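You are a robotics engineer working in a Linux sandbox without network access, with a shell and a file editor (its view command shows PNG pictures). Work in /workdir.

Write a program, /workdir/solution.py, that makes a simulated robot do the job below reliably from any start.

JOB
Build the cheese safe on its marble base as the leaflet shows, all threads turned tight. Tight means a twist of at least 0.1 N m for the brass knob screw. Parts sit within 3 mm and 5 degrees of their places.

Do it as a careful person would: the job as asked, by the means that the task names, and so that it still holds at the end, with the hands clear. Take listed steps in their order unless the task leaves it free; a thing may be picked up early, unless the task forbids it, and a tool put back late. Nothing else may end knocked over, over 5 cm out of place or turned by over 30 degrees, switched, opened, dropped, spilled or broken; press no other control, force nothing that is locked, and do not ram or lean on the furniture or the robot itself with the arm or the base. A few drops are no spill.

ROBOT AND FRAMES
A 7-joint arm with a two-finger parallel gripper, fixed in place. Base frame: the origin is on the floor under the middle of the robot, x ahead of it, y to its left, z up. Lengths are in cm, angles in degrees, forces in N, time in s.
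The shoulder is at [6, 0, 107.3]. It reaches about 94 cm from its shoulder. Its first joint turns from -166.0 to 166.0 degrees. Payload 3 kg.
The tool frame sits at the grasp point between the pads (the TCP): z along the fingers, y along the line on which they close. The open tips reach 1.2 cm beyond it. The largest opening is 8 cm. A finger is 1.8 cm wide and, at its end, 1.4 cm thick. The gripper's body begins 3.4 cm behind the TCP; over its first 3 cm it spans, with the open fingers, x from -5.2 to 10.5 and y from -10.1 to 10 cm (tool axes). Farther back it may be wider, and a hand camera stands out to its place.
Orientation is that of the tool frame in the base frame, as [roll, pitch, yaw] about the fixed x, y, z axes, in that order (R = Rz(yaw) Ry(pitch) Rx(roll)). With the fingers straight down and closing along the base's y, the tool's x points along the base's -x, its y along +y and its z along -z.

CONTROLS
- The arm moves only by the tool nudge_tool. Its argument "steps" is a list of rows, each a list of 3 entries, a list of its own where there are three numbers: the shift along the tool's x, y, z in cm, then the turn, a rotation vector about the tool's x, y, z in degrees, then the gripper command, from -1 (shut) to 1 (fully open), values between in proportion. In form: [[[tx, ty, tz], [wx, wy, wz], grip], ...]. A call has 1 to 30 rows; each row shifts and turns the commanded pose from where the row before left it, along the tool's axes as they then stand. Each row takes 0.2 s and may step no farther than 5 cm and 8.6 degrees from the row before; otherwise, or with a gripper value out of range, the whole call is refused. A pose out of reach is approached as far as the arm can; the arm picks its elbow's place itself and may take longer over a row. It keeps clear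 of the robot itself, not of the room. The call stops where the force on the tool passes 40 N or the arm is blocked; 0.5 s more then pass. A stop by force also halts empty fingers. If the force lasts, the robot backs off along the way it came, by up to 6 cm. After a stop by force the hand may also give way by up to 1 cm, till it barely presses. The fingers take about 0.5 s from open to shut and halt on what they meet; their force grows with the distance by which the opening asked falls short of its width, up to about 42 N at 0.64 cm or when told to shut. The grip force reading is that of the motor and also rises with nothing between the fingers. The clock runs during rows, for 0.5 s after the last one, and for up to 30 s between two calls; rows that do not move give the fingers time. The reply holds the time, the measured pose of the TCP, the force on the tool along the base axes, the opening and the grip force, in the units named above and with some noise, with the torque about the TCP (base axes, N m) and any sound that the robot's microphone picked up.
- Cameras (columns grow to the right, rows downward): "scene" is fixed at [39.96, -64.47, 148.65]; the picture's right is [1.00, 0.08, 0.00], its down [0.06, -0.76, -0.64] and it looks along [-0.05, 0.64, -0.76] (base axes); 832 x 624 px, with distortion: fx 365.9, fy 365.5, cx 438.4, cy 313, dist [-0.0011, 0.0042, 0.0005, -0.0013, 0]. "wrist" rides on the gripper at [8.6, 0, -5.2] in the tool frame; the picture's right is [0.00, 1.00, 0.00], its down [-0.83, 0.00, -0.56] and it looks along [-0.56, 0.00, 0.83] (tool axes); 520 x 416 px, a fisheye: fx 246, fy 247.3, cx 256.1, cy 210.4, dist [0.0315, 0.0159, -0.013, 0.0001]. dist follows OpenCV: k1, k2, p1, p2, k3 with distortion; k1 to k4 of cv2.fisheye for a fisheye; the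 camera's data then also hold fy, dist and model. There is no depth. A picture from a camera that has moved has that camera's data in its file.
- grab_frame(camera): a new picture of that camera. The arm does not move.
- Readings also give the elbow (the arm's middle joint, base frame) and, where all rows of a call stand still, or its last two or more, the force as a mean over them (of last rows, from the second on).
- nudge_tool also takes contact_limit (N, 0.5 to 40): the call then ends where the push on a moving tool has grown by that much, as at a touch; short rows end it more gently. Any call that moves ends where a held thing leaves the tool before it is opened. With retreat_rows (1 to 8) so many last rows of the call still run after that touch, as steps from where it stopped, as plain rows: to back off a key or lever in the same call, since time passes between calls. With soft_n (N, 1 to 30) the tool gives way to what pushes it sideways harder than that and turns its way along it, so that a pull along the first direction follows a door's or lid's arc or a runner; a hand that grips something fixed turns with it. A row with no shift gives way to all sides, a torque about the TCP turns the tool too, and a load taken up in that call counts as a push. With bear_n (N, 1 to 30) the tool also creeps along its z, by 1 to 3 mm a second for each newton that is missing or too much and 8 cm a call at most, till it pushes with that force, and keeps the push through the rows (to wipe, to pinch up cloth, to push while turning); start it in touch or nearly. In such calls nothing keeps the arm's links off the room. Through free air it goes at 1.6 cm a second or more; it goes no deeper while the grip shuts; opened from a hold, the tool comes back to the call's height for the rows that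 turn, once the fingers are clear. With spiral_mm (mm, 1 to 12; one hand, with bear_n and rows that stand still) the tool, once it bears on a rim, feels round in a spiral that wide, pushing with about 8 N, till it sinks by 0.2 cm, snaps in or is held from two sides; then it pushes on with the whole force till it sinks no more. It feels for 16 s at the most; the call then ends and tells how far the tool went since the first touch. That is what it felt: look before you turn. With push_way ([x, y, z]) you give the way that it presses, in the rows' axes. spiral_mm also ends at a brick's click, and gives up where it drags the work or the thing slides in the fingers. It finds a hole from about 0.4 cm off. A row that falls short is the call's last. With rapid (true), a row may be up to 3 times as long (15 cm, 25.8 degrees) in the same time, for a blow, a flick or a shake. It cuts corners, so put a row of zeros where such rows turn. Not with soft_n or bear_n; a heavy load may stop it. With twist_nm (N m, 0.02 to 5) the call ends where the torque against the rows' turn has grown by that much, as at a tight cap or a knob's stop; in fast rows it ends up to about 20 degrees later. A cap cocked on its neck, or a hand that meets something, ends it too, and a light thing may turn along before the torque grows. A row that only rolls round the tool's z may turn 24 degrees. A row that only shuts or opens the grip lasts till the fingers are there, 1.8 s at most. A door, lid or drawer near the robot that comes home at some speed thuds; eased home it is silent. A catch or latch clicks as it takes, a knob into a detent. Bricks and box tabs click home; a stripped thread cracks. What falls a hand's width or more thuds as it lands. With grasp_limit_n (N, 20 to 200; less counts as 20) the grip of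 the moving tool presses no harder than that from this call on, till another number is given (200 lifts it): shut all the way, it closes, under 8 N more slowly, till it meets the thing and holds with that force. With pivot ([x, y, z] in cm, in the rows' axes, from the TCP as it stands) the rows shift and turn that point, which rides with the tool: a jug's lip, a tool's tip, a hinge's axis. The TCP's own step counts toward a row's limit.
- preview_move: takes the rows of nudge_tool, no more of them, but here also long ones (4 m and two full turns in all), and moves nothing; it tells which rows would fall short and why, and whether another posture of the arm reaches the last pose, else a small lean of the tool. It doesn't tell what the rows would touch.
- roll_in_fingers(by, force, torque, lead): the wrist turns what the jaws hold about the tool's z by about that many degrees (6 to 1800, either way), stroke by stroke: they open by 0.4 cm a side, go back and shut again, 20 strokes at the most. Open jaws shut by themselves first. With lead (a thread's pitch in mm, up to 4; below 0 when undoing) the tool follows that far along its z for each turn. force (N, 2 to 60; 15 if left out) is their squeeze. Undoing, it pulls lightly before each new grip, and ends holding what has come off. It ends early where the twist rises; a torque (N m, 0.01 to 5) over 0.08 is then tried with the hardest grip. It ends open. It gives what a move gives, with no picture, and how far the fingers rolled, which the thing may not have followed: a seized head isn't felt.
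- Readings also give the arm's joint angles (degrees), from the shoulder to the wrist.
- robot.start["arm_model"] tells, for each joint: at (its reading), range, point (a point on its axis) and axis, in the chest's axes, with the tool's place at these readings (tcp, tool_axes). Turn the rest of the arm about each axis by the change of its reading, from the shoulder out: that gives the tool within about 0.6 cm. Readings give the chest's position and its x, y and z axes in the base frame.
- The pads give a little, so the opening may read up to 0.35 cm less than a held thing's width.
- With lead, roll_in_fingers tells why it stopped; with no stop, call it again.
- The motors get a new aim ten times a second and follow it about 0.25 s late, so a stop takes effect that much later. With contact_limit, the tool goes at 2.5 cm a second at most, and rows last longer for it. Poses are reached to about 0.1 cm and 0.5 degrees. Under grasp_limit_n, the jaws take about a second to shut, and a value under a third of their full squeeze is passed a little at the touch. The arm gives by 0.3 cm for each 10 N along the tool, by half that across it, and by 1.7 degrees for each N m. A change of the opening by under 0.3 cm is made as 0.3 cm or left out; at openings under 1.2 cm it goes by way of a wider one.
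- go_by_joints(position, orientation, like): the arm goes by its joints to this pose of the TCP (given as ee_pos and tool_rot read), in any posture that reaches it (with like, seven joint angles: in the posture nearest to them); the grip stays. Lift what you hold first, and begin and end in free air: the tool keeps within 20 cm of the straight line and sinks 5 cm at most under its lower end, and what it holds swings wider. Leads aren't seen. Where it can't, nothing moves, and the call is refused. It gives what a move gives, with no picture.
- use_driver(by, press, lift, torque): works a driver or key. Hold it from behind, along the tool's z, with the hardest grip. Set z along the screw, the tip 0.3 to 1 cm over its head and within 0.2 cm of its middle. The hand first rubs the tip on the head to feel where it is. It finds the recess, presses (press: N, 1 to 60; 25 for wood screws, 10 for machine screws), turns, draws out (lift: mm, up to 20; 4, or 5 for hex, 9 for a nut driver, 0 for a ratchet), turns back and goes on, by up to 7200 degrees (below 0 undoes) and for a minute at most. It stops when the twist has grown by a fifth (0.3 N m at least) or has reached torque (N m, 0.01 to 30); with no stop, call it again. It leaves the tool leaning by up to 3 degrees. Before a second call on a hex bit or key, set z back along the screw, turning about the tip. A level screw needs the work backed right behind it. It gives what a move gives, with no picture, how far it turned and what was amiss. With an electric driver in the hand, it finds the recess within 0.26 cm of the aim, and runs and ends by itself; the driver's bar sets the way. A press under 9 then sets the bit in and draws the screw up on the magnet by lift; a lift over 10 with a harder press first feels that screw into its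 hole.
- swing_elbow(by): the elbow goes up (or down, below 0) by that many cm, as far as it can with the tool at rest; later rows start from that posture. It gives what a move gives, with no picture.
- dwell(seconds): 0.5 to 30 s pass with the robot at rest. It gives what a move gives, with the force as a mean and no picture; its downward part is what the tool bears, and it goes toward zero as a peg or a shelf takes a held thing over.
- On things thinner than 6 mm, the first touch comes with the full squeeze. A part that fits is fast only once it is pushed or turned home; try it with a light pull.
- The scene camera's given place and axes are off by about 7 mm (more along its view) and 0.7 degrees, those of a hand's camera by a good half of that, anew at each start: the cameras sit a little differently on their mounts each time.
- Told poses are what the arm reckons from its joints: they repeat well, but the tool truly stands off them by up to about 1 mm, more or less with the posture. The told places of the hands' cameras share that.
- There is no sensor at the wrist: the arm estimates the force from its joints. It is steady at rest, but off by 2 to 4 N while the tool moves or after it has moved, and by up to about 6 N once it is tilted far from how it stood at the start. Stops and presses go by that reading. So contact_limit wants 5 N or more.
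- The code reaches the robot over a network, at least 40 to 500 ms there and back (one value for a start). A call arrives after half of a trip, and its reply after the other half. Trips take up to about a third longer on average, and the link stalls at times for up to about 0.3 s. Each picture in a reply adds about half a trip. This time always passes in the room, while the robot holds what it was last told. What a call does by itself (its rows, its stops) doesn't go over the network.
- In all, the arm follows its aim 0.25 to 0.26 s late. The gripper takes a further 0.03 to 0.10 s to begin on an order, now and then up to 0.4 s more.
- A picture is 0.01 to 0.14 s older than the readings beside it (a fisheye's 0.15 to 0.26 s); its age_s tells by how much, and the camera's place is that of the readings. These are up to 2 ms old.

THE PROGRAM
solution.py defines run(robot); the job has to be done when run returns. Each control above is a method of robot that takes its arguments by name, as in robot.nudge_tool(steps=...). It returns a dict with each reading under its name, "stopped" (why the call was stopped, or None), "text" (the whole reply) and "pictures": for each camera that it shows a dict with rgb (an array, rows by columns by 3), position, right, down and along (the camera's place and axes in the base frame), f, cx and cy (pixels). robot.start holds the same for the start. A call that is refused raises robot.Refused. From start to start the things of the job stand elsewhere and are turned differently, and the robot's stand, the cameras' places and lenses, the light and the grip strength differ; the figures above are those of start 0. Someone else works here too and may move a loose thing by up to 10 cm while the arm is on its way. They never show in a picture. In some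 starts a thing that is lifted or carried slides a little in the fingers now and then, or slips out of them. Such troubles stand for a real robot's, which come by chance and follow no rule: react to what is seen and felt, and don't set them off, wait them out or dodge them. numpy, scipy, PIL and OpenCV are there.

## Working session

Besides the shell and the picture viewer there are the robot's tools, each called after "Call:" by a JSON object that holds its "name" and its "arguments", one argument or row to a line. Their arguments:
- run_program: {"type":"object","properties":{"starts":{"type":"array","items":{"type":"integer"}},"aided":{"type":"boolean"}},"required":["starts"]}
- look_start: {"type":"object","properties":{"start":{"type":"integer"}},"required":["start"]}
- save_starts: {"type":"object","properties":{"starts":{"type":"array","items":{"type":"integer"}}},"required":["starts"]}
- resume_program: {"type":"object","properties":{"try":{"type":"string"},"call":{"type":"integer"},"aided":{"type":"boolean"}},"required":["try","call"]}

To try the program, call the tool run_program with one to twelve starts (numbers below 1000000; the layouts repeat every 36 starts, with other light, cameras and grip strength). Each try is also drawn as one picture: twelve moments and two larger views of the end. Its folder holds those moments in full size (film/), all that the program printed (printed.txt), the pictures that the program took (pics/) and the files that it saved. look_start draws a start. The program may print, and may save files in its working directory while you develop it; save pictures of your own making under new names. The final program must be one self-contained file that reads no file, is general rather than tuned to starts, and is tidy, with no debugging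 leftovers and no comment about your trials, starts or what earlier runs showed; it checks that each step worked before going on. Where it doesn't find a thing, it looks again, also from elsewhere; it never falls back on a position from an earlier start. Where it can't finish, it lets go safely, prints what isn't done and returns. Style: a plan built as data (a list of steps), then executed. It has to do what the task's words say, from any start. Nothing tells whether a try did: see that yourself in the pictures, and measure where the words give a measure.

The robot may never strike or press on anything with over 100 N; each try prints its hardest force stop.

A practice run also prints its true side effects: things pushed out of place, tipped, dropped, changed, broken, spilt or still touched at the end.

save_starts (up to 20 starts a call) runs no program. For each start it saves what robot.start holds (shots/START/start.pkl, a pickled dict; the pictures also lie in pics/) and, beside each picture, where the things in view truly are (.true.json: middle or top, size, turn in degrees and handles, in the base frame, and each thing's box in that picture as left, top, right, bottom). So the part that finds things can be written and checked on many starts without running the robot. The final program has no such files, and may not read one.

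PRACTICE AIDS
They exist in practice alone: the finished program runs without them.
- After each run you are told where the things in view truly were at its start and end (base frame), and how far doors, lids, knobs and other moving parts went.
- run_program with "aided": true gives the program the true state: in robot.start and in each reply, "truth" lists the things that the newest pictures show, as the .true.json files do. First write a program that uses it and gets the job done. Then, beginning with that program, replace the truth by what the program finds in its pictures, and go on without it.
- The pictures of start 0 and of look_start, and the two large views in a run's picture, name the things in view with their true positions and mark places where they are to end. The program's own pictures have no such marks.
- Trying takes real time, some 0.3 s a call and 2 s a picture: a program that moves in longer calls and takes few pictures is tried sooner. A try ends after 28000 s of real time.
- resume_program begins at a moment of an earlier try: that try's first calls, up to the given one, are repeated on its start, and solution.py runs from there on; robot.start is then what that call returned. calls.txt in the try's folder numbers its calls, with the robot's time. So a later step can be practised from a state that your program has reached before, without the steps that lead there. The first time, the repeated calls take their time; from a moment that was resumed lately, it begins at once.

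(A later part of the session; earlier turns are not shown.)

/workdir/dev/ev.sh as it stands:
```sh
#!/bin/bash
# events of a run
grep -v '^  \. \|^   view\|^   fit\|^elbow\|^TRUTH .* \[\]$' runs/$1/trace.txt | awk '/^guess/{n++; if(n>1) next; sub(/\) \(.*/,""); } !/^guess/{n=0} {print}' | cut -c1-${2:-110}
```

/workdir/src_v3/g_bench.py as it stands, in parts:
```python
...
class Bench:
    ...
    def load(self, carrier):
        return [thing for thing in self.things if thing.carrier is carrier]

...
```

Call:
{"name": "run_program", "arguments": {
  "starts": [63,66,67,68,69,70,71,72],
  "aided": true
}}

```text
start 63: the program ran to its end; ended at 1131 s after 436 calls; force stops 0; side effects: none; picture: runs/069_start63/film.png
truly, at the start (base frame, cm): marble base middle [38.1, 36.2, 82.1], turned -133.0 degrees; beech spacer sleeve middle [41.9, 18.1, 76.1], turned 88.0 degrees; round cheese shelf middle [21.2, 45.5, 75.1], turned -39.0 degrees; grooved post middle [4.0, 60.1, 80.8], turned -65.0 degrees; grooved post middle [6.5, 54.6, 80.8], turned -65.0 degrees; grooved post middle [11.9, 57.1, 80.8], turned -65.0 degrees; grooved post middle [9.4, 62.6, 80.8], turned -65.0 degrees; gauze panel middle [52.3, 24.1, 79.7], turned -45.0 degrees; gauze panel middle [55.1, 26.9, 79.7], turned -45.0 degrees; gauze panel middle [58.0, 29.7, 79.7], turned -45.0 degrees; gauze panel middle [60.8, 32.5, 79.7], turned -45.0 degrees; green safe roof middle [29.4, 66.3, 75.4], turned 118.0 degrees; white china knob middle [26.5, 25.9, 75.0], turned 128.0 degrees; brass knob screw middle [59.5, 8.6, 78.0], turned -15.0 degrees; cross screwdriver middle [60.9, 14.2, 84.8], turned -109.0 degrees; screwdriver holder middle [60.2, 11.5, 76.2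], turned -15.0 degrees
truly, at the end (base frame, cm): marble base middle [38.1, 36.2, 82.1], turned -133.0 degrees; beech spacer sleeve middle [38.1, 36.1, 78.3], turned 105.0 degrees; round cheese shelf middle [38.1, 36.2, 81.5], turned -51.0 degrees; grooved post middle [38.4, 26.3, 80.8], turned 47.0 degrees; grooved post middle [48.0, 36.5, 80.8], turned 137.0 degrees; gauze panel middle [43.2, 31.4, 81.1], turned 47.0 degrees; gauze panel middle [42.9, 41.2, 81.1], turned 137.0 degrees; green safe roof middle [38.1, 36.1, 87.6], turned 137.0 degrees; white china knob middle [38.1, 36.2, 90.0], turned 113.0 degrees; brass knob screw middle [38.1, 36.2, 90.5], turned 9.0 degrees; cross screwdriver middle [61.1, 14.1, 84.8], turned -124.0 degrees; screwdriver holder middle [60.2, 11.4, 76.2], turned -15.0 degrees; panel holder middle [56.6, 28.3, 75.3], turned -45.0 degrees
set post 3: the arm was stopped (stopped in row 2: the arm was blocked (arm near the robot's body); the commanded pose is now the measured one)
The cheese safe is built.

start 66: the program ran to its end; ended at 1574 s after 572 calls; force stops 0; side effects: none; picture: runs/069_start66/film.png
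truly, at the start (base frame, cm): marble base middle [37.5, 51.8, 82.1], turned -51.0 degrees; beech spacer sleeve middle [45.1, 37.9, 76.1], turned 50.0 degrees; round cheese shelf middle [18.5, 58.2, 75.1], turned -45.0 degrees; grooved post middle [2.9, 65.0, 80.8], turned -34.0 degrees; grooved post middle [7.8, 61.6, 80.8], turned -34.0 degrees; grooved post middle [11.2, 66.5, 80.8], turned -34.0 degrees; grooved post middle [6.3, 69.9, 80.8], turned -34.0 degrees; gauze panel middle [57.3, 40.2, 79.7], turned -37.0 degrees; gauze panel middle [59.7, 43.4, 79.7], turned -37.0 degrees; gauze panel middle [62.1, 46.6, 79.7], turned -37.0 degrees; gauze panel middle [64.5, 49.8, 79.7], turned -37.0 degrees; green safe roof middle [24.2, 81.1, 75.4], turned -175.0 degrees; white china knob middle [39.9, 33.9, 75.0], turned 104.0 degrees; brass knob screw middle [50.4, 25.4, 78.0], turned -74.0 degrees; post holder middle [7.0, 65.8, 75.1], turned -34.0 degrees
truly, at the end (base frame, cm): marble base middle [43.4, 56.1, 82.1], turned -57.0 degrees; round cheese shelf middle [43.4, 56.1, 81.5], turned -102.0 degrees; grooved post middle [33.7, 58.2, 80.8], turned -57.0 degrees; grooved post middle [41.3, 46.4, 80.8], turned 33.0 degrees; grooved post middle [53.1, 54.0, 80.8], turned 124.0 degrees; gauze panel middle [37.5, 52.3, 81.1], turned 122.0 degrees; gauze panel middle [47.2, 50.3, 81.1], turned 33.0 degrees; gauze panel middle [49.3, 59.9, 81.1], turned 123.0 degrees; green safe roof middle [43.4, 56.1, 87.6], turned 123.0 degrees; white china knob middle [43.4, 56.1, 90.0], turned 76.0 degrees; brass knob screw middle [43.4, 56.1, 90.5], turned -146.0 degrees; cross screwdriver middle [55.9, 27.1, 84.8], turned -167.0 degrees; screwdriver holder middle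 [53.4, 26.3, 76.2], turned -74.0 degrees; panel holder middle [60.9, 45.0, 75.3], turned -37.0 degrees
find the base: the base could not be measured
set post 1: it slipped out of the fingers
The cheese safe is built.

start 67: the program ran to its end; ended at 1187 s after 442 calls; force stops 0; side effects: none; picture: runs/069_start67/film.png
truly, at the start (base frame, cm): marble base middle [49.5, 43.1, 82.1], turned -50.0 degrees; beech spacer sleeve middle [49.7, 18.0, 76.1], turned -61.0 degrees; round cheese shelf middle [28.4, 47.6, 75.1], turned -46.0 degrees; grooved post middle [9.8, 57.7, 80.8], turned -39.0 degrees; grooved post middle [14.5, 53.9, 80.8], turned -39.0 degrees; grooved post middle [18.3, 58.6, 80.8], turned -39.0 degrees; grooved post middle [13.6, 62.4, 80.8], turned -39.0 degrees; gauze panel middle [59.1, 23.6, 79.7], turned -52.0 degrees; gauze panel middle [62.2, 26.1, 79.7], turned -52.0 degrees; gauze panel middle [65.3, 28.6, 79.7], turned -52.0 degrees; gauze panel middle [68.5, 31.0, 79.7], turned -52.0 degrees; green safe roof middle [37.1, 73.6, 75.4], turned 146.0 degrees; white china knob middle [66.5, -1.9, 75.0], turned -23.0 degrees; panel holder middle [63.8, 27.3, 75.3], turned -52.0 degrees; post holder middle [14.1, 58.2, 75.1], turned -39.0 degrees; leaflet middle [73.8, 57.8, 87.3], turned -57.0 degrees
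truly, at the end (base frame, cm): marble base middle [49.5, 43.1, 82.1], turned -50.0 degrees; beech spacer sleeve middle [49.4, 43.1, 78.3], turned -49.0 degrees; round cheese shelf middle [49.5, 43.1, 81.5], turned -60.0 degrees; grooved post middle [39.6, 44.0, 80.8], turned -51.0 degrees; grooved post middle [50.4, 52.9, 80.8], turned -140.0 degrees; grooved post middle [48.6, 33.2, 80.8], turned 40.0 degrees; grooved post middle [59.3, 42.2, 80.8], turned 129.0 degrees; gauze panel middle [45.0, 48.4, 81.1], turned 40.0 degrees; gauze panel middle [44.1, 38.6, 81.1], turned 129.0 degrees; gauze panel middle [53.9, 37.7, 81.1], turned 40.0 degrees; gauze panel middle [54.9, 47.6, 81.1], turned 130.0 degrees; green safe roof middle [49.5, 43.1, 87.6], turned 130.0 degrees; white china knob middle [49.5, 43.1, 90.0], turned 19.0 degrees; brass knob screw middle [49.5, 43.1, 90.5], turned -166.0 degrees; cross screwdriver middle [82.1, 21.5, 84.8], turned -10.0 degrees; screwdriver holder middle [79.1, 20.5, 76.2], turned -76.0 degrees
The cheese safe is built.

start 68: the program crashed; ended at 2051 s after 851 calls; force stops 0; side effects: none; picture: runs/069_start68/film.png
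truly, at the start (base frame, cm): marble base middle [39.7, 37.9, 82.1], turned -42.0 degrees; beech spacer sleeve middle [39.8, 18.6, 76.1], turned -61.0 degrees; round cheese shelf middle [18.6, 43.6, 75.1], turned -45.0 degrees; grooved post middle [5.9, 53.5, 80.8], turned -40.0 degrees; grooved post middle [10.4, 49.6, 80.8], turned -40.0 degrees; grooved post middle [14.3, 54.2, 80.8], turned -40.0 degrees; grooved post middle [9.7, 58.1, 80.8], turned -40.0 degrees; gauze panel middle [54.0, 24.3, 79.7], turned -46.0 degrees; gauze panel middle [56.9, 27.1, 79.7], turned -46.0 degrees; gauze panel middle [59.7, 29.9, 79.7], turned -46.0 degrees; gauze panel middle [62.6, 32.7, 79.7], turned -46.0 degrees; green safe roof middle [31.6, 64.8, 75.4], turned 100.0 degrees; white china knob middle [72.4, 31.7, 75.0], turned -133.0 degrees; cross screwdriver middle [53.5, 14.3, 84.8], turned -149.0 degrees; screwdriver holder middle [51.2, 12.7, 76.2], turned -55.0 degrees; panel holder middle [58.3, 28.5, 75.3], turned -46.0 degrees
truly, at the end (base frame, cm): marble base middle [39.7, 37.9, 82.1], turned -42.0 degrees; beech spacer sleeve middle [39.7, 37.9, 78.3], turned -44.0 degrees; round cheese shelf middle [39.7, 37.8, 81.5], turned -77.0 degrees; grooved post middle [29.8, 37.4, 80.8], turned -43.0 degrees; grooved post middle [39.3, 47.7, 80.8], turned -133.0 degrees; grooved post middle [40.1, 28.0, 80.8], turned 47.0 degrees; grooved post middle [49.6, 38.3, 80.8], turned 138.0 degrees; gauze panel middle [34.5, 42.6, 81.1], turned 47.0 degrees; gauze panel middle [35.0, 32.7, 81.1], turned 137.0 degrees; gauze panel middle [44.9, 33.1, 81.1], turned 47.0 degrees; gauze panel middle [44.4, 43.0, 81.1], turned 138.0 degrees; green safe roof middle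 [39.7, 37.9, 87.6], turned 48.0 degrees; white china knob middle [39.7, 37.8, 90.0], turned -117.0 degrees; brass knob screw middle [39.7, 37.9, 90.5], turned -153.0 degrees; screwdriver holder middle [50.5, 12.8, 76.2], turned -52.0 degrees; cross screwdriver middle [80.6, 13.6, 75.5], turned 175.0 degrees
slide the shelf over the rod: it slipped out of the fingers
slide in panel 3: it slipped out of the fingers
slide in panel 3: it slipped out of the fingers
put on the roof: it slipped out of the fingers
put on the roof: it slipped out of the fingers
put the screwdriver back: the driver does not go in
put the screwdriver back: the driver does not go in
put the screwdriver back: the driver does not go in
put the screwdriver back: the driver does not go in
too many calls

start 69: the program ran to its end; ended at 1249 s after 444 calls; force stops 0; side effects: none; picture: runs/069_start69/film.png
truly, at the start (base frame, cm): marble base middle [56.8, 50.8, 82.1], turned -44.0 degrees; beech spacer sleeve middle [54.8, 32.5, 76.1], turned -21.0 degrees; round cheese shelf middle [34.0, 57.7, 75.1], turned -37.0 degrees; grooved post middle [21.4, 68.9, 80.8], turned -35.0 degrees; grooved post middle [26.3, 65.5, 80.8], turned -35.0 degrees; grooved post middle [29.7, 70.4, 80.8], turned -35.0 degrees; grooved post middle [24.8, 73.8, 80.8], turned -35.0 degrees; gauze panel middle [67.0, 29.4, 79.7], turned -41.0 degrees; gauze panel middle [69.6, 32.5, 79.7], turned -41.0 degrees; gauze panel middle [72.2, 35.5, 79.7], turned -41.0 degrees; gauze panel middle [74.9, 38.5, 79.7], turned -41.0 degrees; green safe roof middle [44.3, 78.3, 75.4], turned 65.0 degrees; white china knob middle [58.8, 26.7, 75.0], turned 109.0 degrees; panel holder middle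 [70.9, 34.0, 75.3], turned -41.0 degrees; cross screwdriver middle [75.7, 18.6, 84.8], turned -140.0 degrees
truly, at the end (base frame, cm): marble base middle [56.8, 50.8, 82.1], turned -44.0 degrees; beech spacer sleeve middle [56.7, 50.8, 78.3], turned -1.0 degrees; round cheese shelf middle [56.7, 50.8, 81.5], turned -80.0 degrees; grooved post middle [46.9, 50.6, 80.8], turned -44.0 degrees; grooved post middle [57.0, 40.9, 80.8], turned 46.0 degrees; grooved post middle [66.6, 51.1, 80.8], turned 136.0 degrees; gauze panel middle [51.7, 55.7, 81.1], turned 46.0 degrees; gauze panel middle [51.9, 45.8, 81.1], turned -44.0 degrees; gauze panel middle [61.8, 46.0, 81.1], turned 46.0 degrees; gauze panel middle [61.6, 55.9, 81.1], turned 136.0 degrees; green safe roof middle [56.8, 50.8, 87.6], turned -43.0 degrees; white china knob middle [56.8, 50.8, 90.0], turned 123.0 degrees; brass knob screw middle [56.8, 50.8, 90.5], turned 5.0 degrees; cross screwdriver middle [75.6, 18.3, 84.8], turned -156.0 degrees; screwdriver holder middle [73.7, 16.6, 76.2], turned -46.0 degrees; panel holder middle [70.9, 34.0, 75.3], turned -41.0 degrees
The cheese safe is built.

start 70: the program ran to its end; ended at 1480 s after 528 calls; force stops 0; side effects: none; picture: runs/069_start70/film.png
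truly, at the start (base frame, cm): marble base middle [39.7, 45.3, 82.1], turned -48.0 degrees; beech spacer sleeve middle [49.7, 26.7, 76.1], turned 51.0 degrees; round cheese shelf middle [21.7, 52.5, 75.1], turned -130.0 degrees; grooved post middle [5.1, 63.3, 80.8], turned -37.0 degrees; grooved post middle [9.9, 59.7, 80.8], turned -37.0 degrees; grooved post middle [13.5, 64.6, 80.8], turned -37.0 degrees; grooved post middle [8.7, 68.1, 80.8], turned -37.0 degrees; gauze panel middle [55.9, 32.7, 79.7], turned -41.0 degrees; gauze panel middle [58.5, 35.7, 79.7], turned -41.0 degrees; gauze panel middle [61.1, 38.8, 79.7], turned -41.0 degrees; gauze panel middle [63.8, 41.8, 79.7], turned -41.0 degrees; green safe roof middle [26.0, 73.8, 75.4], turned -54.0 degrees; white china knob middle [32.7, 31.0, 75.0], turned 154.0 degrees; brass knob screw middle [70.5, 27.0, 78.0], turned -63.0 degrees; post holder middle [9.3, 63.9, 75.1], turned -37.0 degrees; panel holder middle [59.8, 37.3, 75.3], turned -41.0 degrees
truly, at the end (base frame, cm): marble base middle [39.7, 45.3, 82.1], turned -48.0 degrees; beech spacer sleeve middle [39.7, 45.2, 78.3], turned 63.0 degrees; round cheese shelf middle [39.7, 45.3, 81.5], turned -156.0 degrees; grooved post middle [29.9, 45.9, 80.8], turned -48.0 degrees; grooved post middle [40.3, 55.2, 80.8], turned -139.0 degrees; grooved post middle [49.6, 44.7, 80.8], turned 131.0 degrees; gauze panel middle [44.4, 40.0, 81.1], turned 42.0 degrees; green safe roof middle [39.7, 45.3, 87.6], turned 131.0 degrees; white china knob middle [39.8, 45.2, 90.0], turned 165.0 degrees; brass knob screw middle [39.7, 45.3, 90.5], turned -158.0 degrees; cross screwdriver middle [75.5, 29.5, 84.8], turned -158.0 degrees; screwdriver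 holder middle [73.0, 28.2, 76.2], turned -63.0 degrees; panel holder middle [59.8, 37.3, 75.3], turned -41.0 degrees
slide in panel 2: it slipped out of the fingers
tighten the screw: the screwdriver has shifted in the fingers
The cheese safe is built.

start 71: the program ran to its end; ended at 1182 s after 468 calls; force stops 0; side effects: none; picture: runs/069_start71/film.png
truly, at the start (base frame, cm): marble base middle [41.3, 55.0, 82.1], turned -33.0 degrees; beech spacer sleeve middle [30.2, 43.4, 76.1], turned 29.0 degrees; round cheese shelf middle [19.0, 50.0, 75.1], turned -48.0 degrees; grooved post middle [3.1, 61.8, 80.8], turned -42.0 degrees; grooved post middle [7.5, 57.8, 80.8], turned -42.0 degrees; grooved post middle [11.6, 62.3, 80.8], turned -42.0 degrees; grooved post middle [7.1, 66.3, 80.8], turned -42.0 degrees; gauze panel middle [54.9, 33.6, 79.7], turned -27.0 degrees; gauze panel middle [56.8, 37.1, 79.7], turned -27.0 degrees; gauze panel middle [58.6, 40.7, 79.7], turned -27.0 degrees; gauze panel middle [60.4, 44.3, 79.7], turned -27.0 degrees; green safe roof middle [22.2, 79.4, 75.4], turned 151.0 degrees; white china knob middle [45.9, 31.4, 75.0], turned 149.0 degrees; brass knob screw middle [66.1, 17.1, 78.0], turned -18.0 degrees; cross screwdriver middle [67.8, 22.6, 84.8], turned -112.0 degrees; panel holder middle [57.7, 38.9, 75.3], turned -27.0 degrees
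truly, at the end (base frame, cm): marble base middle [41.3, 55.0, 82.1], turned -33.0 degrees; beech spacer sleeve middle [41.3, 55.0, 78.3], turned 27.0 degrees; round cheese shelf middle [41.2, 55.0, 81.5], turned -79.0 degrees; grooved post middle [31.6, 52.8, 80.8], turned -32.0 degrees; grooved post middle [43.4, 45.3, 80.8], turned 58.0 degrees; grooved post middle [50.9, 57.2, 80.8], turned 147.0 degrees; gauze panel middle [35.3, 58.8, 81.1], turned 58.0 degrees; gauze panel middle [37.4, 49.1, 81.1], turned -32.0 degrees; gauze panel middle [47.1, 51.2, 81.1], turned 58.0 degrees; gauze panel middle [45.0, 61.0, 81.1], turned -33.0 degrees; green safe roof middle [41.3, 55.0, 87.6], turned 148.0 degrees; white china knob middle [41.3, 55.0, 90.0], turned 138.0 degrees; brass knob screw middle [41.3, 55.0, 90.5], turned 16.0 degrees; cross screwdriver middle [67.9, 22.5, 84.8], turned -114.0 degrees; screwdriver holder middle [67.0, 19.8, 76.2], turned -18.0 degrees; panel holder middle [57.7, 38.9, 75.3], turned -27.0 degrees
The cheese safe is built.

start 72: the program ran to its end; ended at 1371 s after 471 calls; force stops 0; side effects: none; picture: runs/069_start72/film.png
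truly, at the start (base frame, cm): marble base middle [62.0, -5.5, 82.1], turned -95.0 degrees; beech spacer sleeve middle [49.3, -22.2, 76.1], turned 12.0 degrees; round cheese shelf middle [57.6, 13.0, 75.1], turned -101.0 degrees; grooved post middle [50.9, 30.3, 80.8], turned -84.0 degrees; grooved post middle [51.5, 24.3, 80.8], turned -84.0 degrees; grooved post middle [57.5, 25.0, 80.8], turned -84.0 degrees; grooved post middle [56.8, 31.0, 80.8], turned -84.0 degrees; gauze panel middle [62.0, -25.7, 79.7], turned -90.0 degrees; gauze panel middle [66.0, -25.7, 79.7], turned -90.0 degrees; gauze panel middle [70.0, -25.7, 79.7], turned -90.0 degrees; gauze panel middle [74.0, -25.7, 79.7], turned -90.0 degrees; green safe roof middle [75.4, 20.2, 75.4], turned 2.0 degrees; white china knob middle [82.7, -12.4, 75.0], turned 5.0 degrees; brass knob screw middle [63.7, -38.8, 78.0], turned -125.0 degrees; post holder middle [54.2, 27.7, 75.1], turned -84.0 degrees
truly, at the end (base frame, cm): marble base middle [62.0, -5.5, 82.1], turned -95.0 degrees; round cheese shelf middle [62.0, -5.4, 81.5], turned -173.0 degrees; grooved post middle [54.4, -11.9, 80.8], turned -5.0 degrees; grooved post middle [55.6, 2.1, 80.8], turned -94.0 degrees; grooved post middle [68.4, -13.1, 80.8], turned 85.0 degrees; gauze panel middle [61.4, -12.5, 81.1], turned -5.0 degrees; green safe roof middle [62.0, -5.5, 87.6], turned -5.0 degrees; white china knob middle [62.0, -5.5, 90.0], turned -9.0 degrees; brass knob screw middle [62.0, -5.5, 90.5], turned 152.0 degrees; cross screwdriver middle [68.4, -42.1, 84.8], turned 109.0 degrees; screwdriver holder middle [66.4, -40.5, 76.2], turned -124.0 degrees; panel holder middle [68.0, -25.7, 75.3], turned -90.0 degrees; leaflet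 middle [103.1, -17.8, 87.3], turned -97.0 degrees
set post 3: it slipped out of the fingers
The cheese safe is built.
```

```bash
cd /workdir; dev/ev.sh 069_start68 120 | awk '/STEP tighten/{f=1} f' | grep -v "^stuck" | head -50; grep -n -A32 "STEP put the screwdriver back" runs/069_start68/trace.txt | cut -c1-190; grep -B8 -A3 "TROUBLE set post 3" runs/069_start63/trace.txt | cut -c1-190
```

```text
STEP tighten the screw call 550 cpu 157
grasp driver yaw 90.0 tilt 0.0 (1.0, 0.79, 0.79) [ 0.   0.  17.7] to block 0.0
width driver 3.16
driven 113.0 the twist has grown -0.04
STEP put the screwdriver back call 573 cpu 160
down driver [0. 0. 0.] 0.0 0.27
down driver [-0.1  0.1  0. ] 0.0 0.27
down driver [0.  0.2 0. ] 0.0 0.28
down driver [0.2 0.  0. ] 0.0 0.48
down driver [-0.2  0.   0. ] 0.0 0.49
TROUBLE put the screwdriver back the driver does not go in
SNAP put the screwdriver back#25 call 641
down driver [0. 0. 0.] 0.0 0.49
down driver [0. 0. 0.] 0.0 0.5
down driver [0.05 0.13 0.  ] 0.0 0.48
down driver [-0.05 -0.13  0.  ] 0.0 0.49
down driver [ 0.13 -0.05  0.  ] 0.0 0.48
down driver [-0.13  0.05  0.  ] 0.0 0.49
down driver [0.18 0.08 0.  ] 0.0 0.49
down driver [-0.18 -0.08  0.  ] 0.0 0.48
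down driver [ 0.08 -0.18  0.  ] 0.0 0.48
down driver [-0.08  0.18  0.  ] 0.0 0.47
TROUBLE put the screwdriver back the driver does not go in
TROUBLE put the screwdriver back the driver does not go in
TROUBLE put the screwdriver back the driver does not go in
MOVED driver [79.3  8.9 75.6] -> [80.6 13.6 75.5] calls 840 841
SNAP put the screwdriver back#26 call 841
END cpu 193
1050:STEP put the screwdriver back call 573 cpu 160
1051-  . 574 1550.8 [53.64, 14.45, 99.29] [-179.7, -0.1, -145.0] [-1.2, -1.0, -0.9]  3.13 
1052-  . 575 1551.8 [53.63, 14.46, 99.3] [-179.7, -0.1, -145.0] [-1.16, -0.93, -0.82]  3.13 
1053-   view 152 call 576
1054-   fit 327  block [152] q1.00 n83 [-0.    0.03 -0.01  0.    0.   -0.09] | [51.2  12.75 74.01] -55.0 T [0.   0.05 0.06] 0 tilt 0
1055-   fit 328 held driver [152] q0.67 n81 [-0.13 -0.17 -0.2  -0.45  0.28  0.  ] | [53.51 14.29 81.36] -55.03 T [0.15 0.08 0.26] 91 tilt 87
1056-  . 577 1554.3 [53.74, 14.51, 99.46] [-180.0, 0.3, -145.0] [-1.19, -0.7, -1.57]  3.13 
1057-  . 578 1556.5 [53.75, 14.5, 96.99] [-180.0, 0.3, -145.0] [-0.79, -1.46, -0.47]  3.13 
1058-   view 153 call 579
1059-   fit 329 held driver [153] q0.58 n81 [ 0.01  0.   -0.   -0.04 -0.02 -0.  ] | [53.67 14.47 79.05] -54.98 T [0.2  0.09 0.25] 98 tilt 87
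1060-   fit 330  block [153] q1.00 n83 [-0.01 -0.03 -0.01  0.    0.   -0.  ] | [51.2  12.72 74.01] -55.0 T [-0.    0.02  0.06] 0 tilt 0
1061-  . 580 1558.6 [53.7, 14.5, 96.76] [-180.0, 0.3, -145.0] [0.1, -0.95, 0.24]  3.13 
1062-  . 581 1561.2 [53.6, 14.45, 95.86] [-180.0, 0.8, -145.0] [-0.28, -1.12, -1.17]  3.13 
1063-  . 582 1563.9 [53.68, 14.47, 92.73] [-180.0, 0.8, -145.0] [0.3, -0.5, 0.0]  3.13 stopped in row 11: the force on the tool changed by as much as was asked; the commanded po
1064-down driver [0. 0. 0.] 0.0 0.27
1065-  . 583 1566.9 [53.68, 14.44, 96.92] [-180.0, 0.8, -145.0] [-1.43, -0.77, -3.08]  3.13 
1066-   view 154 call 584
1067-   fit 331 held driver [154] q0.68 n81 [-0.7  -0.5  -0.36 -2.44  3.45  0.  ] | [53.03 13.99 78.62] -54.95 T [ 0.1   0.11 -0.1 ] 98 tilt 87
1068-   fit 332  block [154] q0.93 n83 [0.12 0.1  0.01 0.   0.   0.01] | [51.31 12.82 74.02] -54.99 T [-0.09  0.02  0.07] 0 tilt 0
1069-  . 585 1569.4 [53.48, 14.28, 97.14] [179.9, 4.4, -145.0] [-0.66, -0.2, -1.38]  3.13 
1070-  . 586 1571.5 [53.46, 14.28, 96.59] [179.9, 4.4, -145.0] [-1.0, -0.4, 0.5]  3.13 stopped in row 8: the force on the tool changed by as much as was asked; the commanded pos
1071-stuck driver [0. 0. 0.] [-0.01 -0.04 -0.24]
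1072-  . 587 1573.1 [53.48, 14.29, 97.31] [179.9, 4.4, -145.0] [-0.38, -1.27, -1.54]  3.13 
1073-   view 155 call 588
1074-   fit 333 held driver [155] q0.68 n81 [-0.  0.  0. -0.  0.  0.] | [53.76 14.55 79.  ] -55.0 T [ 0.11  0.06 -0.1 ] -125 tilt 91
1075-   fit 334  block [155] q1.00 n83 [ 0.07  0.04 -0.01  0.    0.    0.01] | [51.38 12.85 74.01] -54.97 T [-0.02  0.05  0.06] 0 tilt 0
1076-  . 589 1575.2 [53.61, 14.36, 97.09] [179.9, 4.4, -145.0] [-0.73, -1.39, -0.81]  3.13 
1077-  . 590 1577.5 [53.6, 14.39, 96.58] [179.9, 4.4, -145.0] [-0.3, -1.4, 0.6]  3.13 stopped in row 8: the force on the tool changed by as much as was asked; the commanded pos
1078-stuck driver [0.  0.1 0. ] [-0.03  0.05 -0.25]
1079-  . 591 1579.0 [53.6, 14.38, 97.32] [179.9, 4.4, -145.0] [-1.69, -0.07, -1.57]  3.13 
1080-   view 156 call 592
1081-   fit 335 held driver [156] q0.63 n81 [-0.   -0.01  0.   -0.03 -0.01  0.  ] | [53.87 14.63 79.01] -54.98 T [ 0.12  0.05 -0.09] -125 tilt 91
1082-   fit 336  block [156] q0.99 n83 [-0.    0.01 -0.01  0.    0.   -0.03] | [51.38 12.86 74.01] -55.0 T [-0.02  0.06  0.06] -0 tilt 0
   fit 63  stand [41] q1.00 n104 [ 0.01 -0.01 -0.01  0.    0.   -0.02] | [ 7.96 58.58 74.01] 24.46 T [ 0.06 -0.02  0.01] 89 tilt 0
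  . 137 342.9 [3.98, 59.96, 89.81] [180.0, 0.0, -155.5] [-0.39, -1.78, 1.37]  5.56 
   view 42 call 138
   fit 64  stand [42] q1.00 n100 [ 0.02  0.   -0.02  0.    0.    0.09] | [ 7.98 58.58 74.  ] 24.55 T [ 0.08 -0.02  0.  ] 90 tilt 0
   fit 65  post [41, 42] q0.96 n181 [ 0.02 -0.03  0.   -0.   -0.02 -0.01] | [ 3.99 60.07 74.83] -65.78 T [-0.   -0.03  0.03] -1 tilt 0
  . 139 344.6 [3.98, 59.96, 89.81] [180.0, 0.0, -155.5] [-0.41, -1.85, 1.36]  3.57 
  . 140 346.0 [4.0, 60.03, 89.81] [180.0, 0.0, -155.5] [-0.21, -1.78, 1.33]  3.57 
  . 141 346.9 [3.99, 60.03, 89.71] [180.0, 0.0, -155.5] [-1.3, -2.0, 0.4]  3.57 stopped in row 2: the arm was blocked (arm near the robot's body); the commanded pose is n stops so far: 1
TROUBLE set post 3 the arm was stopped (stopped in row 2: the arm was blocked (arm near the robot's body); the commanded pose is now the measured one)
  . 142 348.3 [3.99, 60.04, 89.71] [180.0, 0.0, -155.5] [-1.32, -1.88, 0.33]  5.08  stops so far: 1
  . 143 350.6 [4.0, 60.06, 92.19] [180.0, 0.0, -155.5] [0.33, -0.89, 0.7]  5.08  stops so far: 1
SNAP set post 3#9 call 143
```

```bash
cd /workdir; python3 - <<'E'
import pickle
r=pickle.load(open('runs/069_start63/rec.pkl','rb'))
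for a in r['arm']:
    if 128<=a[0]<=156: print(a[0],a[1],a[2][2],a[3],a[4])
E
grep -l "near the robot" runs/0[56]*/trace.txt; grep -h "^driven" runs/06[5-9]*/trace.txt | awk '{print $2,$NF}' | tr '\n' ';'; grep -h "^down driver" runs/06[1-9]*/trace.txt | awk '{print $NF}' | tr '\n' ' '
```

```text
128 [28.19, 35.81, 87.06] -43.3 [8.19, 9.29, 138.5] [-49.1, -5.3, 109.2, 152.0, 10.8, 27.1, -86.3]
129 [28.26, 35.86, 86.15] -43.3 [7.08, 10.99, 138.01] [-53.1, -8.6, 114.4, 151.7, 18.0, 26.2, -91.4]
130 [28.21, 35.92, 85.33] -43.3 [6.5, 12.21, 137.59] [-56.2, -11.0, 118.5, 151.2, 22.7, 25.7, -94.7]
131 [28.21, 35.92, 85.33] -43.3 [6.5, 12.21, 137.59] [-56.2, -11.0, 118.5, 151.2, 22.7, 25.7, -94.7]
132 [28.22, 35.82, 91.33] -43.3 [14.7, 0.9, 138.79] [-55.5, 13.0, 111.1, 150.9, -20.9, 36.1, -63.4]
134 [28.22, 35.82, 91.33] -43.3 [14.7, 0.9, 138.79] [-55.5, 13.0, 111.1, 150.9, -20.9, 36.1, -63.4]
135 [3.86, 59.99, 98.72] -155.5 [-0.29, 15.49, 135.4] [-48.6, -18.4, 138.0, 112.8, 15.1, 54.3, 57.4]
137 [3.98, 59.96, 89.81] -155.5 [-3.1, 19.1, 132.2] [-50.1, -28.0, 140.3, 115.3, 25.0, 45.3, 50.9]
139 [3.98, 59.96, 89.81] -155.5 [-3.1, 19.1, 132.2] [-50.2, -28.0, 140.3, 115.3, 25.0, 45.3, 50.9]
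140 [4.0, 60.03, 89.81] -155.5 [-3.1, 19.1, 132.2] [-50.3, -28.1, 140.3, 115.1, 25.0, 45.4, 50.9]
141 [3.99, 60.03, 89.71] -155.5 [-3.1, 19.2, 132.09] [-50.2, -28.3, 140.3, 115.1, 25.2, 45.4, 50.7]
142 [3.99, 60.04, 89.71] -155.5 [-3.1, 19.2, 132.09] [-50.2, -28.3, 140.3, 115.0, 25.2, 45.4, 50.7]
143 [4.0, 60.06, 92.19] -155.5 [-2.7, 18.1, 133.0] [-48.4, -25.9, 138.1, 114.7, 23.2, 47.9, 52.0]
144 [4.0, 60.06, 92.19] -155.5 [-2.7, 18.1, 133.0] [-48.4, -25.9, 138.1, 114.7, 23.2, 47.9, 52.0]
145 [4.04, 60.14, 98.72] -155.5 [-1.02, 15.6, 135.09] [-45.9, -19.7, 134.7, 112.3, 17.0, 54.9, 55.9]
147 [3.97, 60.06, 89.81] -155.9 [-2.71, 19.1, 132.31] [-51.5, -27.6, 141.6, 115.1, 23.9, 45.2, 52.1]
149 [3.96, 60.06, 89.81] -155.9 [-2.71, 19.1, 132.31] [-51.5, -27.6, 141.6, 115.1, 23.9, 45.2, 52.1]
150 [4.0, 60.1, 89.83] -155.4 [-2.68, 19.21, 132.19] [-51.6, -27.8, 141.7, 114.9, 23.9, 45.3, 51.5]
151 [3.98, 60.1, 85.35] -155.4 [-3.22, 21.18, 130.39] [-55.2, -32.2, 146.2, 114.9, 27.0, 40.8, 49.6]
152 [3.98, 60.1, 85.35] -155.4 [-3.22, 21.18, 130.39] [-55.2, -32.2, 146.2, 114.9, 27.0, 40.8, 49.6]
153 [3.98, 60.11, 87.57] -155.4 [-2.91, 20.2, 131.41] [-53.6, -29.8, 144.2, 115.1, 25.3, 42.9, 50.7]
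154 [21.57, 40.37, 87.56] -94.1 [8.0, 9.41, 138.5] [-63.2, -3.4, 133.0, 150.2, 5.1, 27.8, -20.5]
155 [38.45, 26.32, 94.36] -43.3 [15.81, -7.91, 137.5] [-76.2, 24.0, 112.7, 149.9, -32.2, 44.7, -74.2]
runs/069_start63/trace.txt
89.0 -0.04;0.0 -0.07;169.0 -0.07;92.0 -0.03;125.0 -0.02;475.0 0.37;57.0 -0.03;69.0 0.16;27.0 -0.03;111.0 -0.06;111.0 -0.09;121.0 -0.01;122.0 -0.07;127.0 -0.04;117.0 0.04;107.0 -0.09;107.0 0.03;118.0 -0.03;113.0 -0.04;111.0 -0.03;0.0 0.31;200.0 0.81;42.0 -0.01;101.0 -0.0;97.0 0.29;0.16 0.01 -0.04 0.01 0.04 0.01 0.02 -0.0 0.02 0.01 -0.04 0.04 0.06 0.02 -0.23 0.01 -0.04 0.07 -0.0 -0.25 0.0 0.01 0.01 -0.07 -0.01 -0.04 -0.0 0.09 -0.02 0.14 -0.01 0.27 0.27 0.28 0.48 0.49 0.49 0.5 0.48 0.49 0.48 0.49 0.49 0.48 0.48 0.47 0.01 -0.11 0.09 -0.09 0.3 0.25 
```

```bash
cd /workdir; wc -l src/*.py; grep -n "release + 0.25" src/*.py
```

```text
   107 src/a_geometry.py
   151 src/b_shapes.py
   147 src/c_parts.py
   233 src/d_vision.py
   188 src/e_search.py
   225 src/e_tracing.py
   266 src/f_arm.py
   467 src/g_bench.py
   891 src/h_hands.py
   273 src/i_job.py
  2948 total
src/h_hands.py:731:                if seat.lift_of(part) < release + 0.25 or not carrier:
```

```bash
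cd /workdir; sed -n 640,800p src/h_hands.py
```

```text
        pinch = part.pose(np.clip(grasp.p, cloud.min(0) + 0.2, cloud.max(0) - 0.2))
        level = Pose(pinch, turn((heading(view.tool.R[:, 1]) - 90) * Z))
        if part.kind == "screw":
            fit = fit_pose([view], shape, part.pose, play, level, grid(x=(0.4, 0.05)), 0.7, (3, 2, 1.5))
        elif part.kind == "driver" and odd:     # with its tip out of sight, only a lean toward a finger shows
            fit = fit_pose([view], shape, part.pose, (0, 0.04, 0, 0.5, 0, 0), level)
        else:
            overlap = max(part.pose(cloud)[:, 2].max() - view.tool.p[2] + 1.5, 0)
            fit = fit_pose([view], shape, part.pose, play, level, SLID_IN_FINGERS[SLID_IN_FINGERS[:, 2] > -overlap])
        if part.kind == "roof" and fit.quality < 0.8:
            fit = fit_pose([view], shape, part.pose, (0.1, 0.1, 0.1, 0.3, 0.7, 1), level, SPUN_IN_FINGERS)
        if part.kind == "panel" and not odd:    # the joints of its frame can pass for its corners
            still = fit_pose([view], shape, part.pose, (0.05, 0.03, 0.04, 0.3, 0.2, 0.3), level, reaches=(2.5, 2, 1.5))
            fit = still if still.quality + 0.17 > fit.quality else fit
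        dbg_fit(part.kind, [view], shape, part.pose, fit, "held")
        if fit.quality > 0.45:
            part.pose = fit.pose
        return fit.quality > 0.45

    def has_turned(self, part):
        """Whether a part has moved in the fingers. A panel that catches by one end does so with hardly any force."""
        was = part.place
        seen = self.measure_hold(part, self.arm.picture())
        dbg("turned?", seen, was.gap(part.place))
        return not seen or was.gap(part.place)[0] > 0.4

    # Putting it in

    def points_seen(self, part, carrier, tool):
        """How much of a carrier would show past the part in the fingers."""
        view = self.arm.last_view.imagined(tool, [(part.shape, tool @ part.place)])
        return len(view.sight(self.bench.outline_of(carrier), carrier.pose)[0])

    def lookout(self, part, carrier, tool):
        """A pose near the tool's from which the carrier would show, and how much of it."""
        poses = [within_reach(tool.shifted(by * toward(hand_yaw(tool.R)))) for by in range(3, 22, 2)]
        return max(((pose, self.points_seen(part, carrier, pose)) for pose in poses),
                   key=lambda entry: min(entry[1], 90) - norm(entry[0].p - tool.p))

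    def release_lift(self, part, seat):
        """The least lift at which the hand is still clear of what is around a seat."""
        others, opening, lift = self.bench.surroundings(part), HANDLING[part.kind].opening, seat.drop
        while lift > 0.05 and self.ease([seat.pose(lift - 0.1) @ part.place.inverse()], opening, others, 0.45) > 0.45:
            lift -= 0.1
        return lift

    def insert(self, part):
        """Brings the held part over one of its goals, lowers it until it is in, and lets go."""
        arm, bench = self.arm, self.bench
        seat = self.bound_for = self.best_seat(part, part.place.inverse(), self.goals, bench.surroundings(part))[1]
        if seat is None:
            raise Trouble(f"the {part.kind} has turned in the fingers")
        carrier, between_posts = seat.carrier, part.kind == "panel" and seat.carrier.kind == "base"
        spread = (3 if part.kind == "driver" and part.fallen else 1) * (1 + 0.4 * self.mishaps)

        def tool(lift, offset=np.zeros(3)):
            return seat.pose(lift).shifted(turn(seat.pose().yaw * Z) @ offset) @ part.place.inverse()

        may_show = carrier and part.kind != "roof"
        in_sight = may_show and all(self.points_seen(part, carrier, tool(seat.mouth + over)) > 35
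                                    for over in (0.5, HEADROOM))
        if in_sight:
            view = self.see(carrier, lambda: tool(seat.mouth))
        else:
            if may_show and self.lookout(part, carrier, tool(seat.mouth + 6.8))[1] > 60:
                self.see(carrier, lambda: self.lookout(part, carrier, tool(seat.mouth + 6.8))[0])
            view = bench.look_from(tool(seat.mouth))
        self.measure_hold(part, view)
        bench.fly(tool(seat.mouth))
        arm.creep(tool(seat.mouth + 0.5))
        for offset in spread * OFFSETS @ turn(22 * self.mishaps * Z):
            view = arm.picture()
            seen = self.measure_hold(part, view)
            if between_posts and (not seen or part.place.gap(self.first_hold)[1] > 9):
                raise Trouble("the panel has turned in the fingers")
            if in_sight and not bench.confirm(carrier, view, 0.15) and not self.mishaps:
                raise Trouble(f"the {carrier.kind} is not under the {part.kind}")
            arm.move(tool(seat.mouth + 0.3, offset))
            if not arm.feel(tool(seat.mouth - 0.6, offset), 7, 0.15):
                dbg("stuck", part.kind, offset, seat.pose(seat.mouth).inverse()(part.pose.p))
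                if not carrier:
                    return self.let_go(part, seat)
                if part.kind == "knob" and seat.lift_of(part) > seat.mouth - 0.42:
                    arm.feel_round(9)
                    offset = seat.pose().inverse()(part.pose.p) * (1, 1, 0)
                    dbg("spiral", offset, seat.lift_of(part))
            if seat.lift_of(part) < seat.mouth - 0.42 and not (between_posts and self.has_turned(part)):
                release = self.release_lift(part, seat)
                limit, pace = (9, 0.4) if carrier else (6, 0.15)
                arm.feel(tool(release if release > 0.05 else -0.35, offset), limit, pace)
                dbg("down", part.kind, offset, release, seat.lift_of(part) - release)
                if seat.lift_of(part) < release + 0.25 or not carrier:
                    return self.let_go(part, seat)
            arm.creep(arm.aim.raised(seat.mouth + 0.5 - seat.lift_of(part)), 20)
        carrier.doubted |= not in_sight
        raise Trouble(f"the {part.kind} does not go in")

    def let_go(self, part, seat):
        """Leaves a part in its seat. It counts as lost unless it is then seen there."""
        arm = self.arm
        arm.grip(HANDLING[part.kind].opening)
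        part.place, part.carrier, part.fallen = seat.place, seat.carrier, not seat.carrier
        arm.lift(6, 9)
        if part.fallen:
            arm.grip(OPEN)
            part.lost = not self.bench.examine(part)
        elif part.kind != "screw":
            part.lost = not self.sits(part, arm.picture())

    def sits(self, part, view):
        """Whether a picture shows a part at its place."""
        if part.kind == "screw":
            head = part.pose(np.c_[patch(0.4), np.full(len(patch(0.4)), SCREW_HIGH - 0.1)])
            sign = Clues([view], self.bench.scene(part), part).at(head).mean()
            dbg("screw colour", sign)
            return sign > 0.15
        if part.carrier.kind != "base":
            return self.bench.fit_lean(part, [view], 0.45 if part.kind == "driver" else 0.6)
        fit = self.bench.fit(part, [view], (0.08, 0.08, 0.15, 0, 0, 0))
        return fit.quality > 0.5 and abs(fit.x[2]) < 0.3

    def transfer(self, part, seats):
        """Gets a part into one of the seats, by way of resting places where one grasp won't do."""
        for _ in range(5):
            if part.lost or part.hemmed_in:
                self.retrieve(part)
            if part.carrier is seats[0].carrier:
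                return
            if part is not self.held:
                if part.fallen and part.kind in SET_BLIND:
                    self.see(self.bench.one(SET_BLIND[part.kind]))
                self.pick(part, seats)
            self.insert(part)
        raise Trouble(f"the {part.kind} did not get to its place")

    def touch(self, point, R):
        """The height over the table at which the shut fingertips meet something at a point."""
        arm, tool = self.arm, Pose(point + TIP * Z, R)
        arm.grip(0)
        arm.creep(tool.raised(1.5))
        arm.feel(tool.raised(-0.6), 7, 0.15)
        height = arm.pose.p[2] - TIP - self.bench.table_z
        arm.move(arm.aim.raised(2))
        return height

    # After a mishap

    def recover(self):
        """Gets the hand clear. A part that it still holds is kept at first, then set down, at last just put away."""
        arm, part = self.arm, self.held
        arm.grip(0 if part else min(OPEN, max(arm.opening, arm.width + 1.5)))
        if part and arm.width < 0.25:
            part.hand_to(None)
            part.lost = True
        arm.lift(2.5, 20)
        self.mishaps, self.troubled = self.mishaps + 1, True
        if self.held and self.mishaps > 3:
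            self.put_away(part)
            part.lost = True
        elif self.held and self.mishaps > 1:
            self.goals = self.mishaps > 2 and part.fallen and self.beds(part) or self.rests(part)
```

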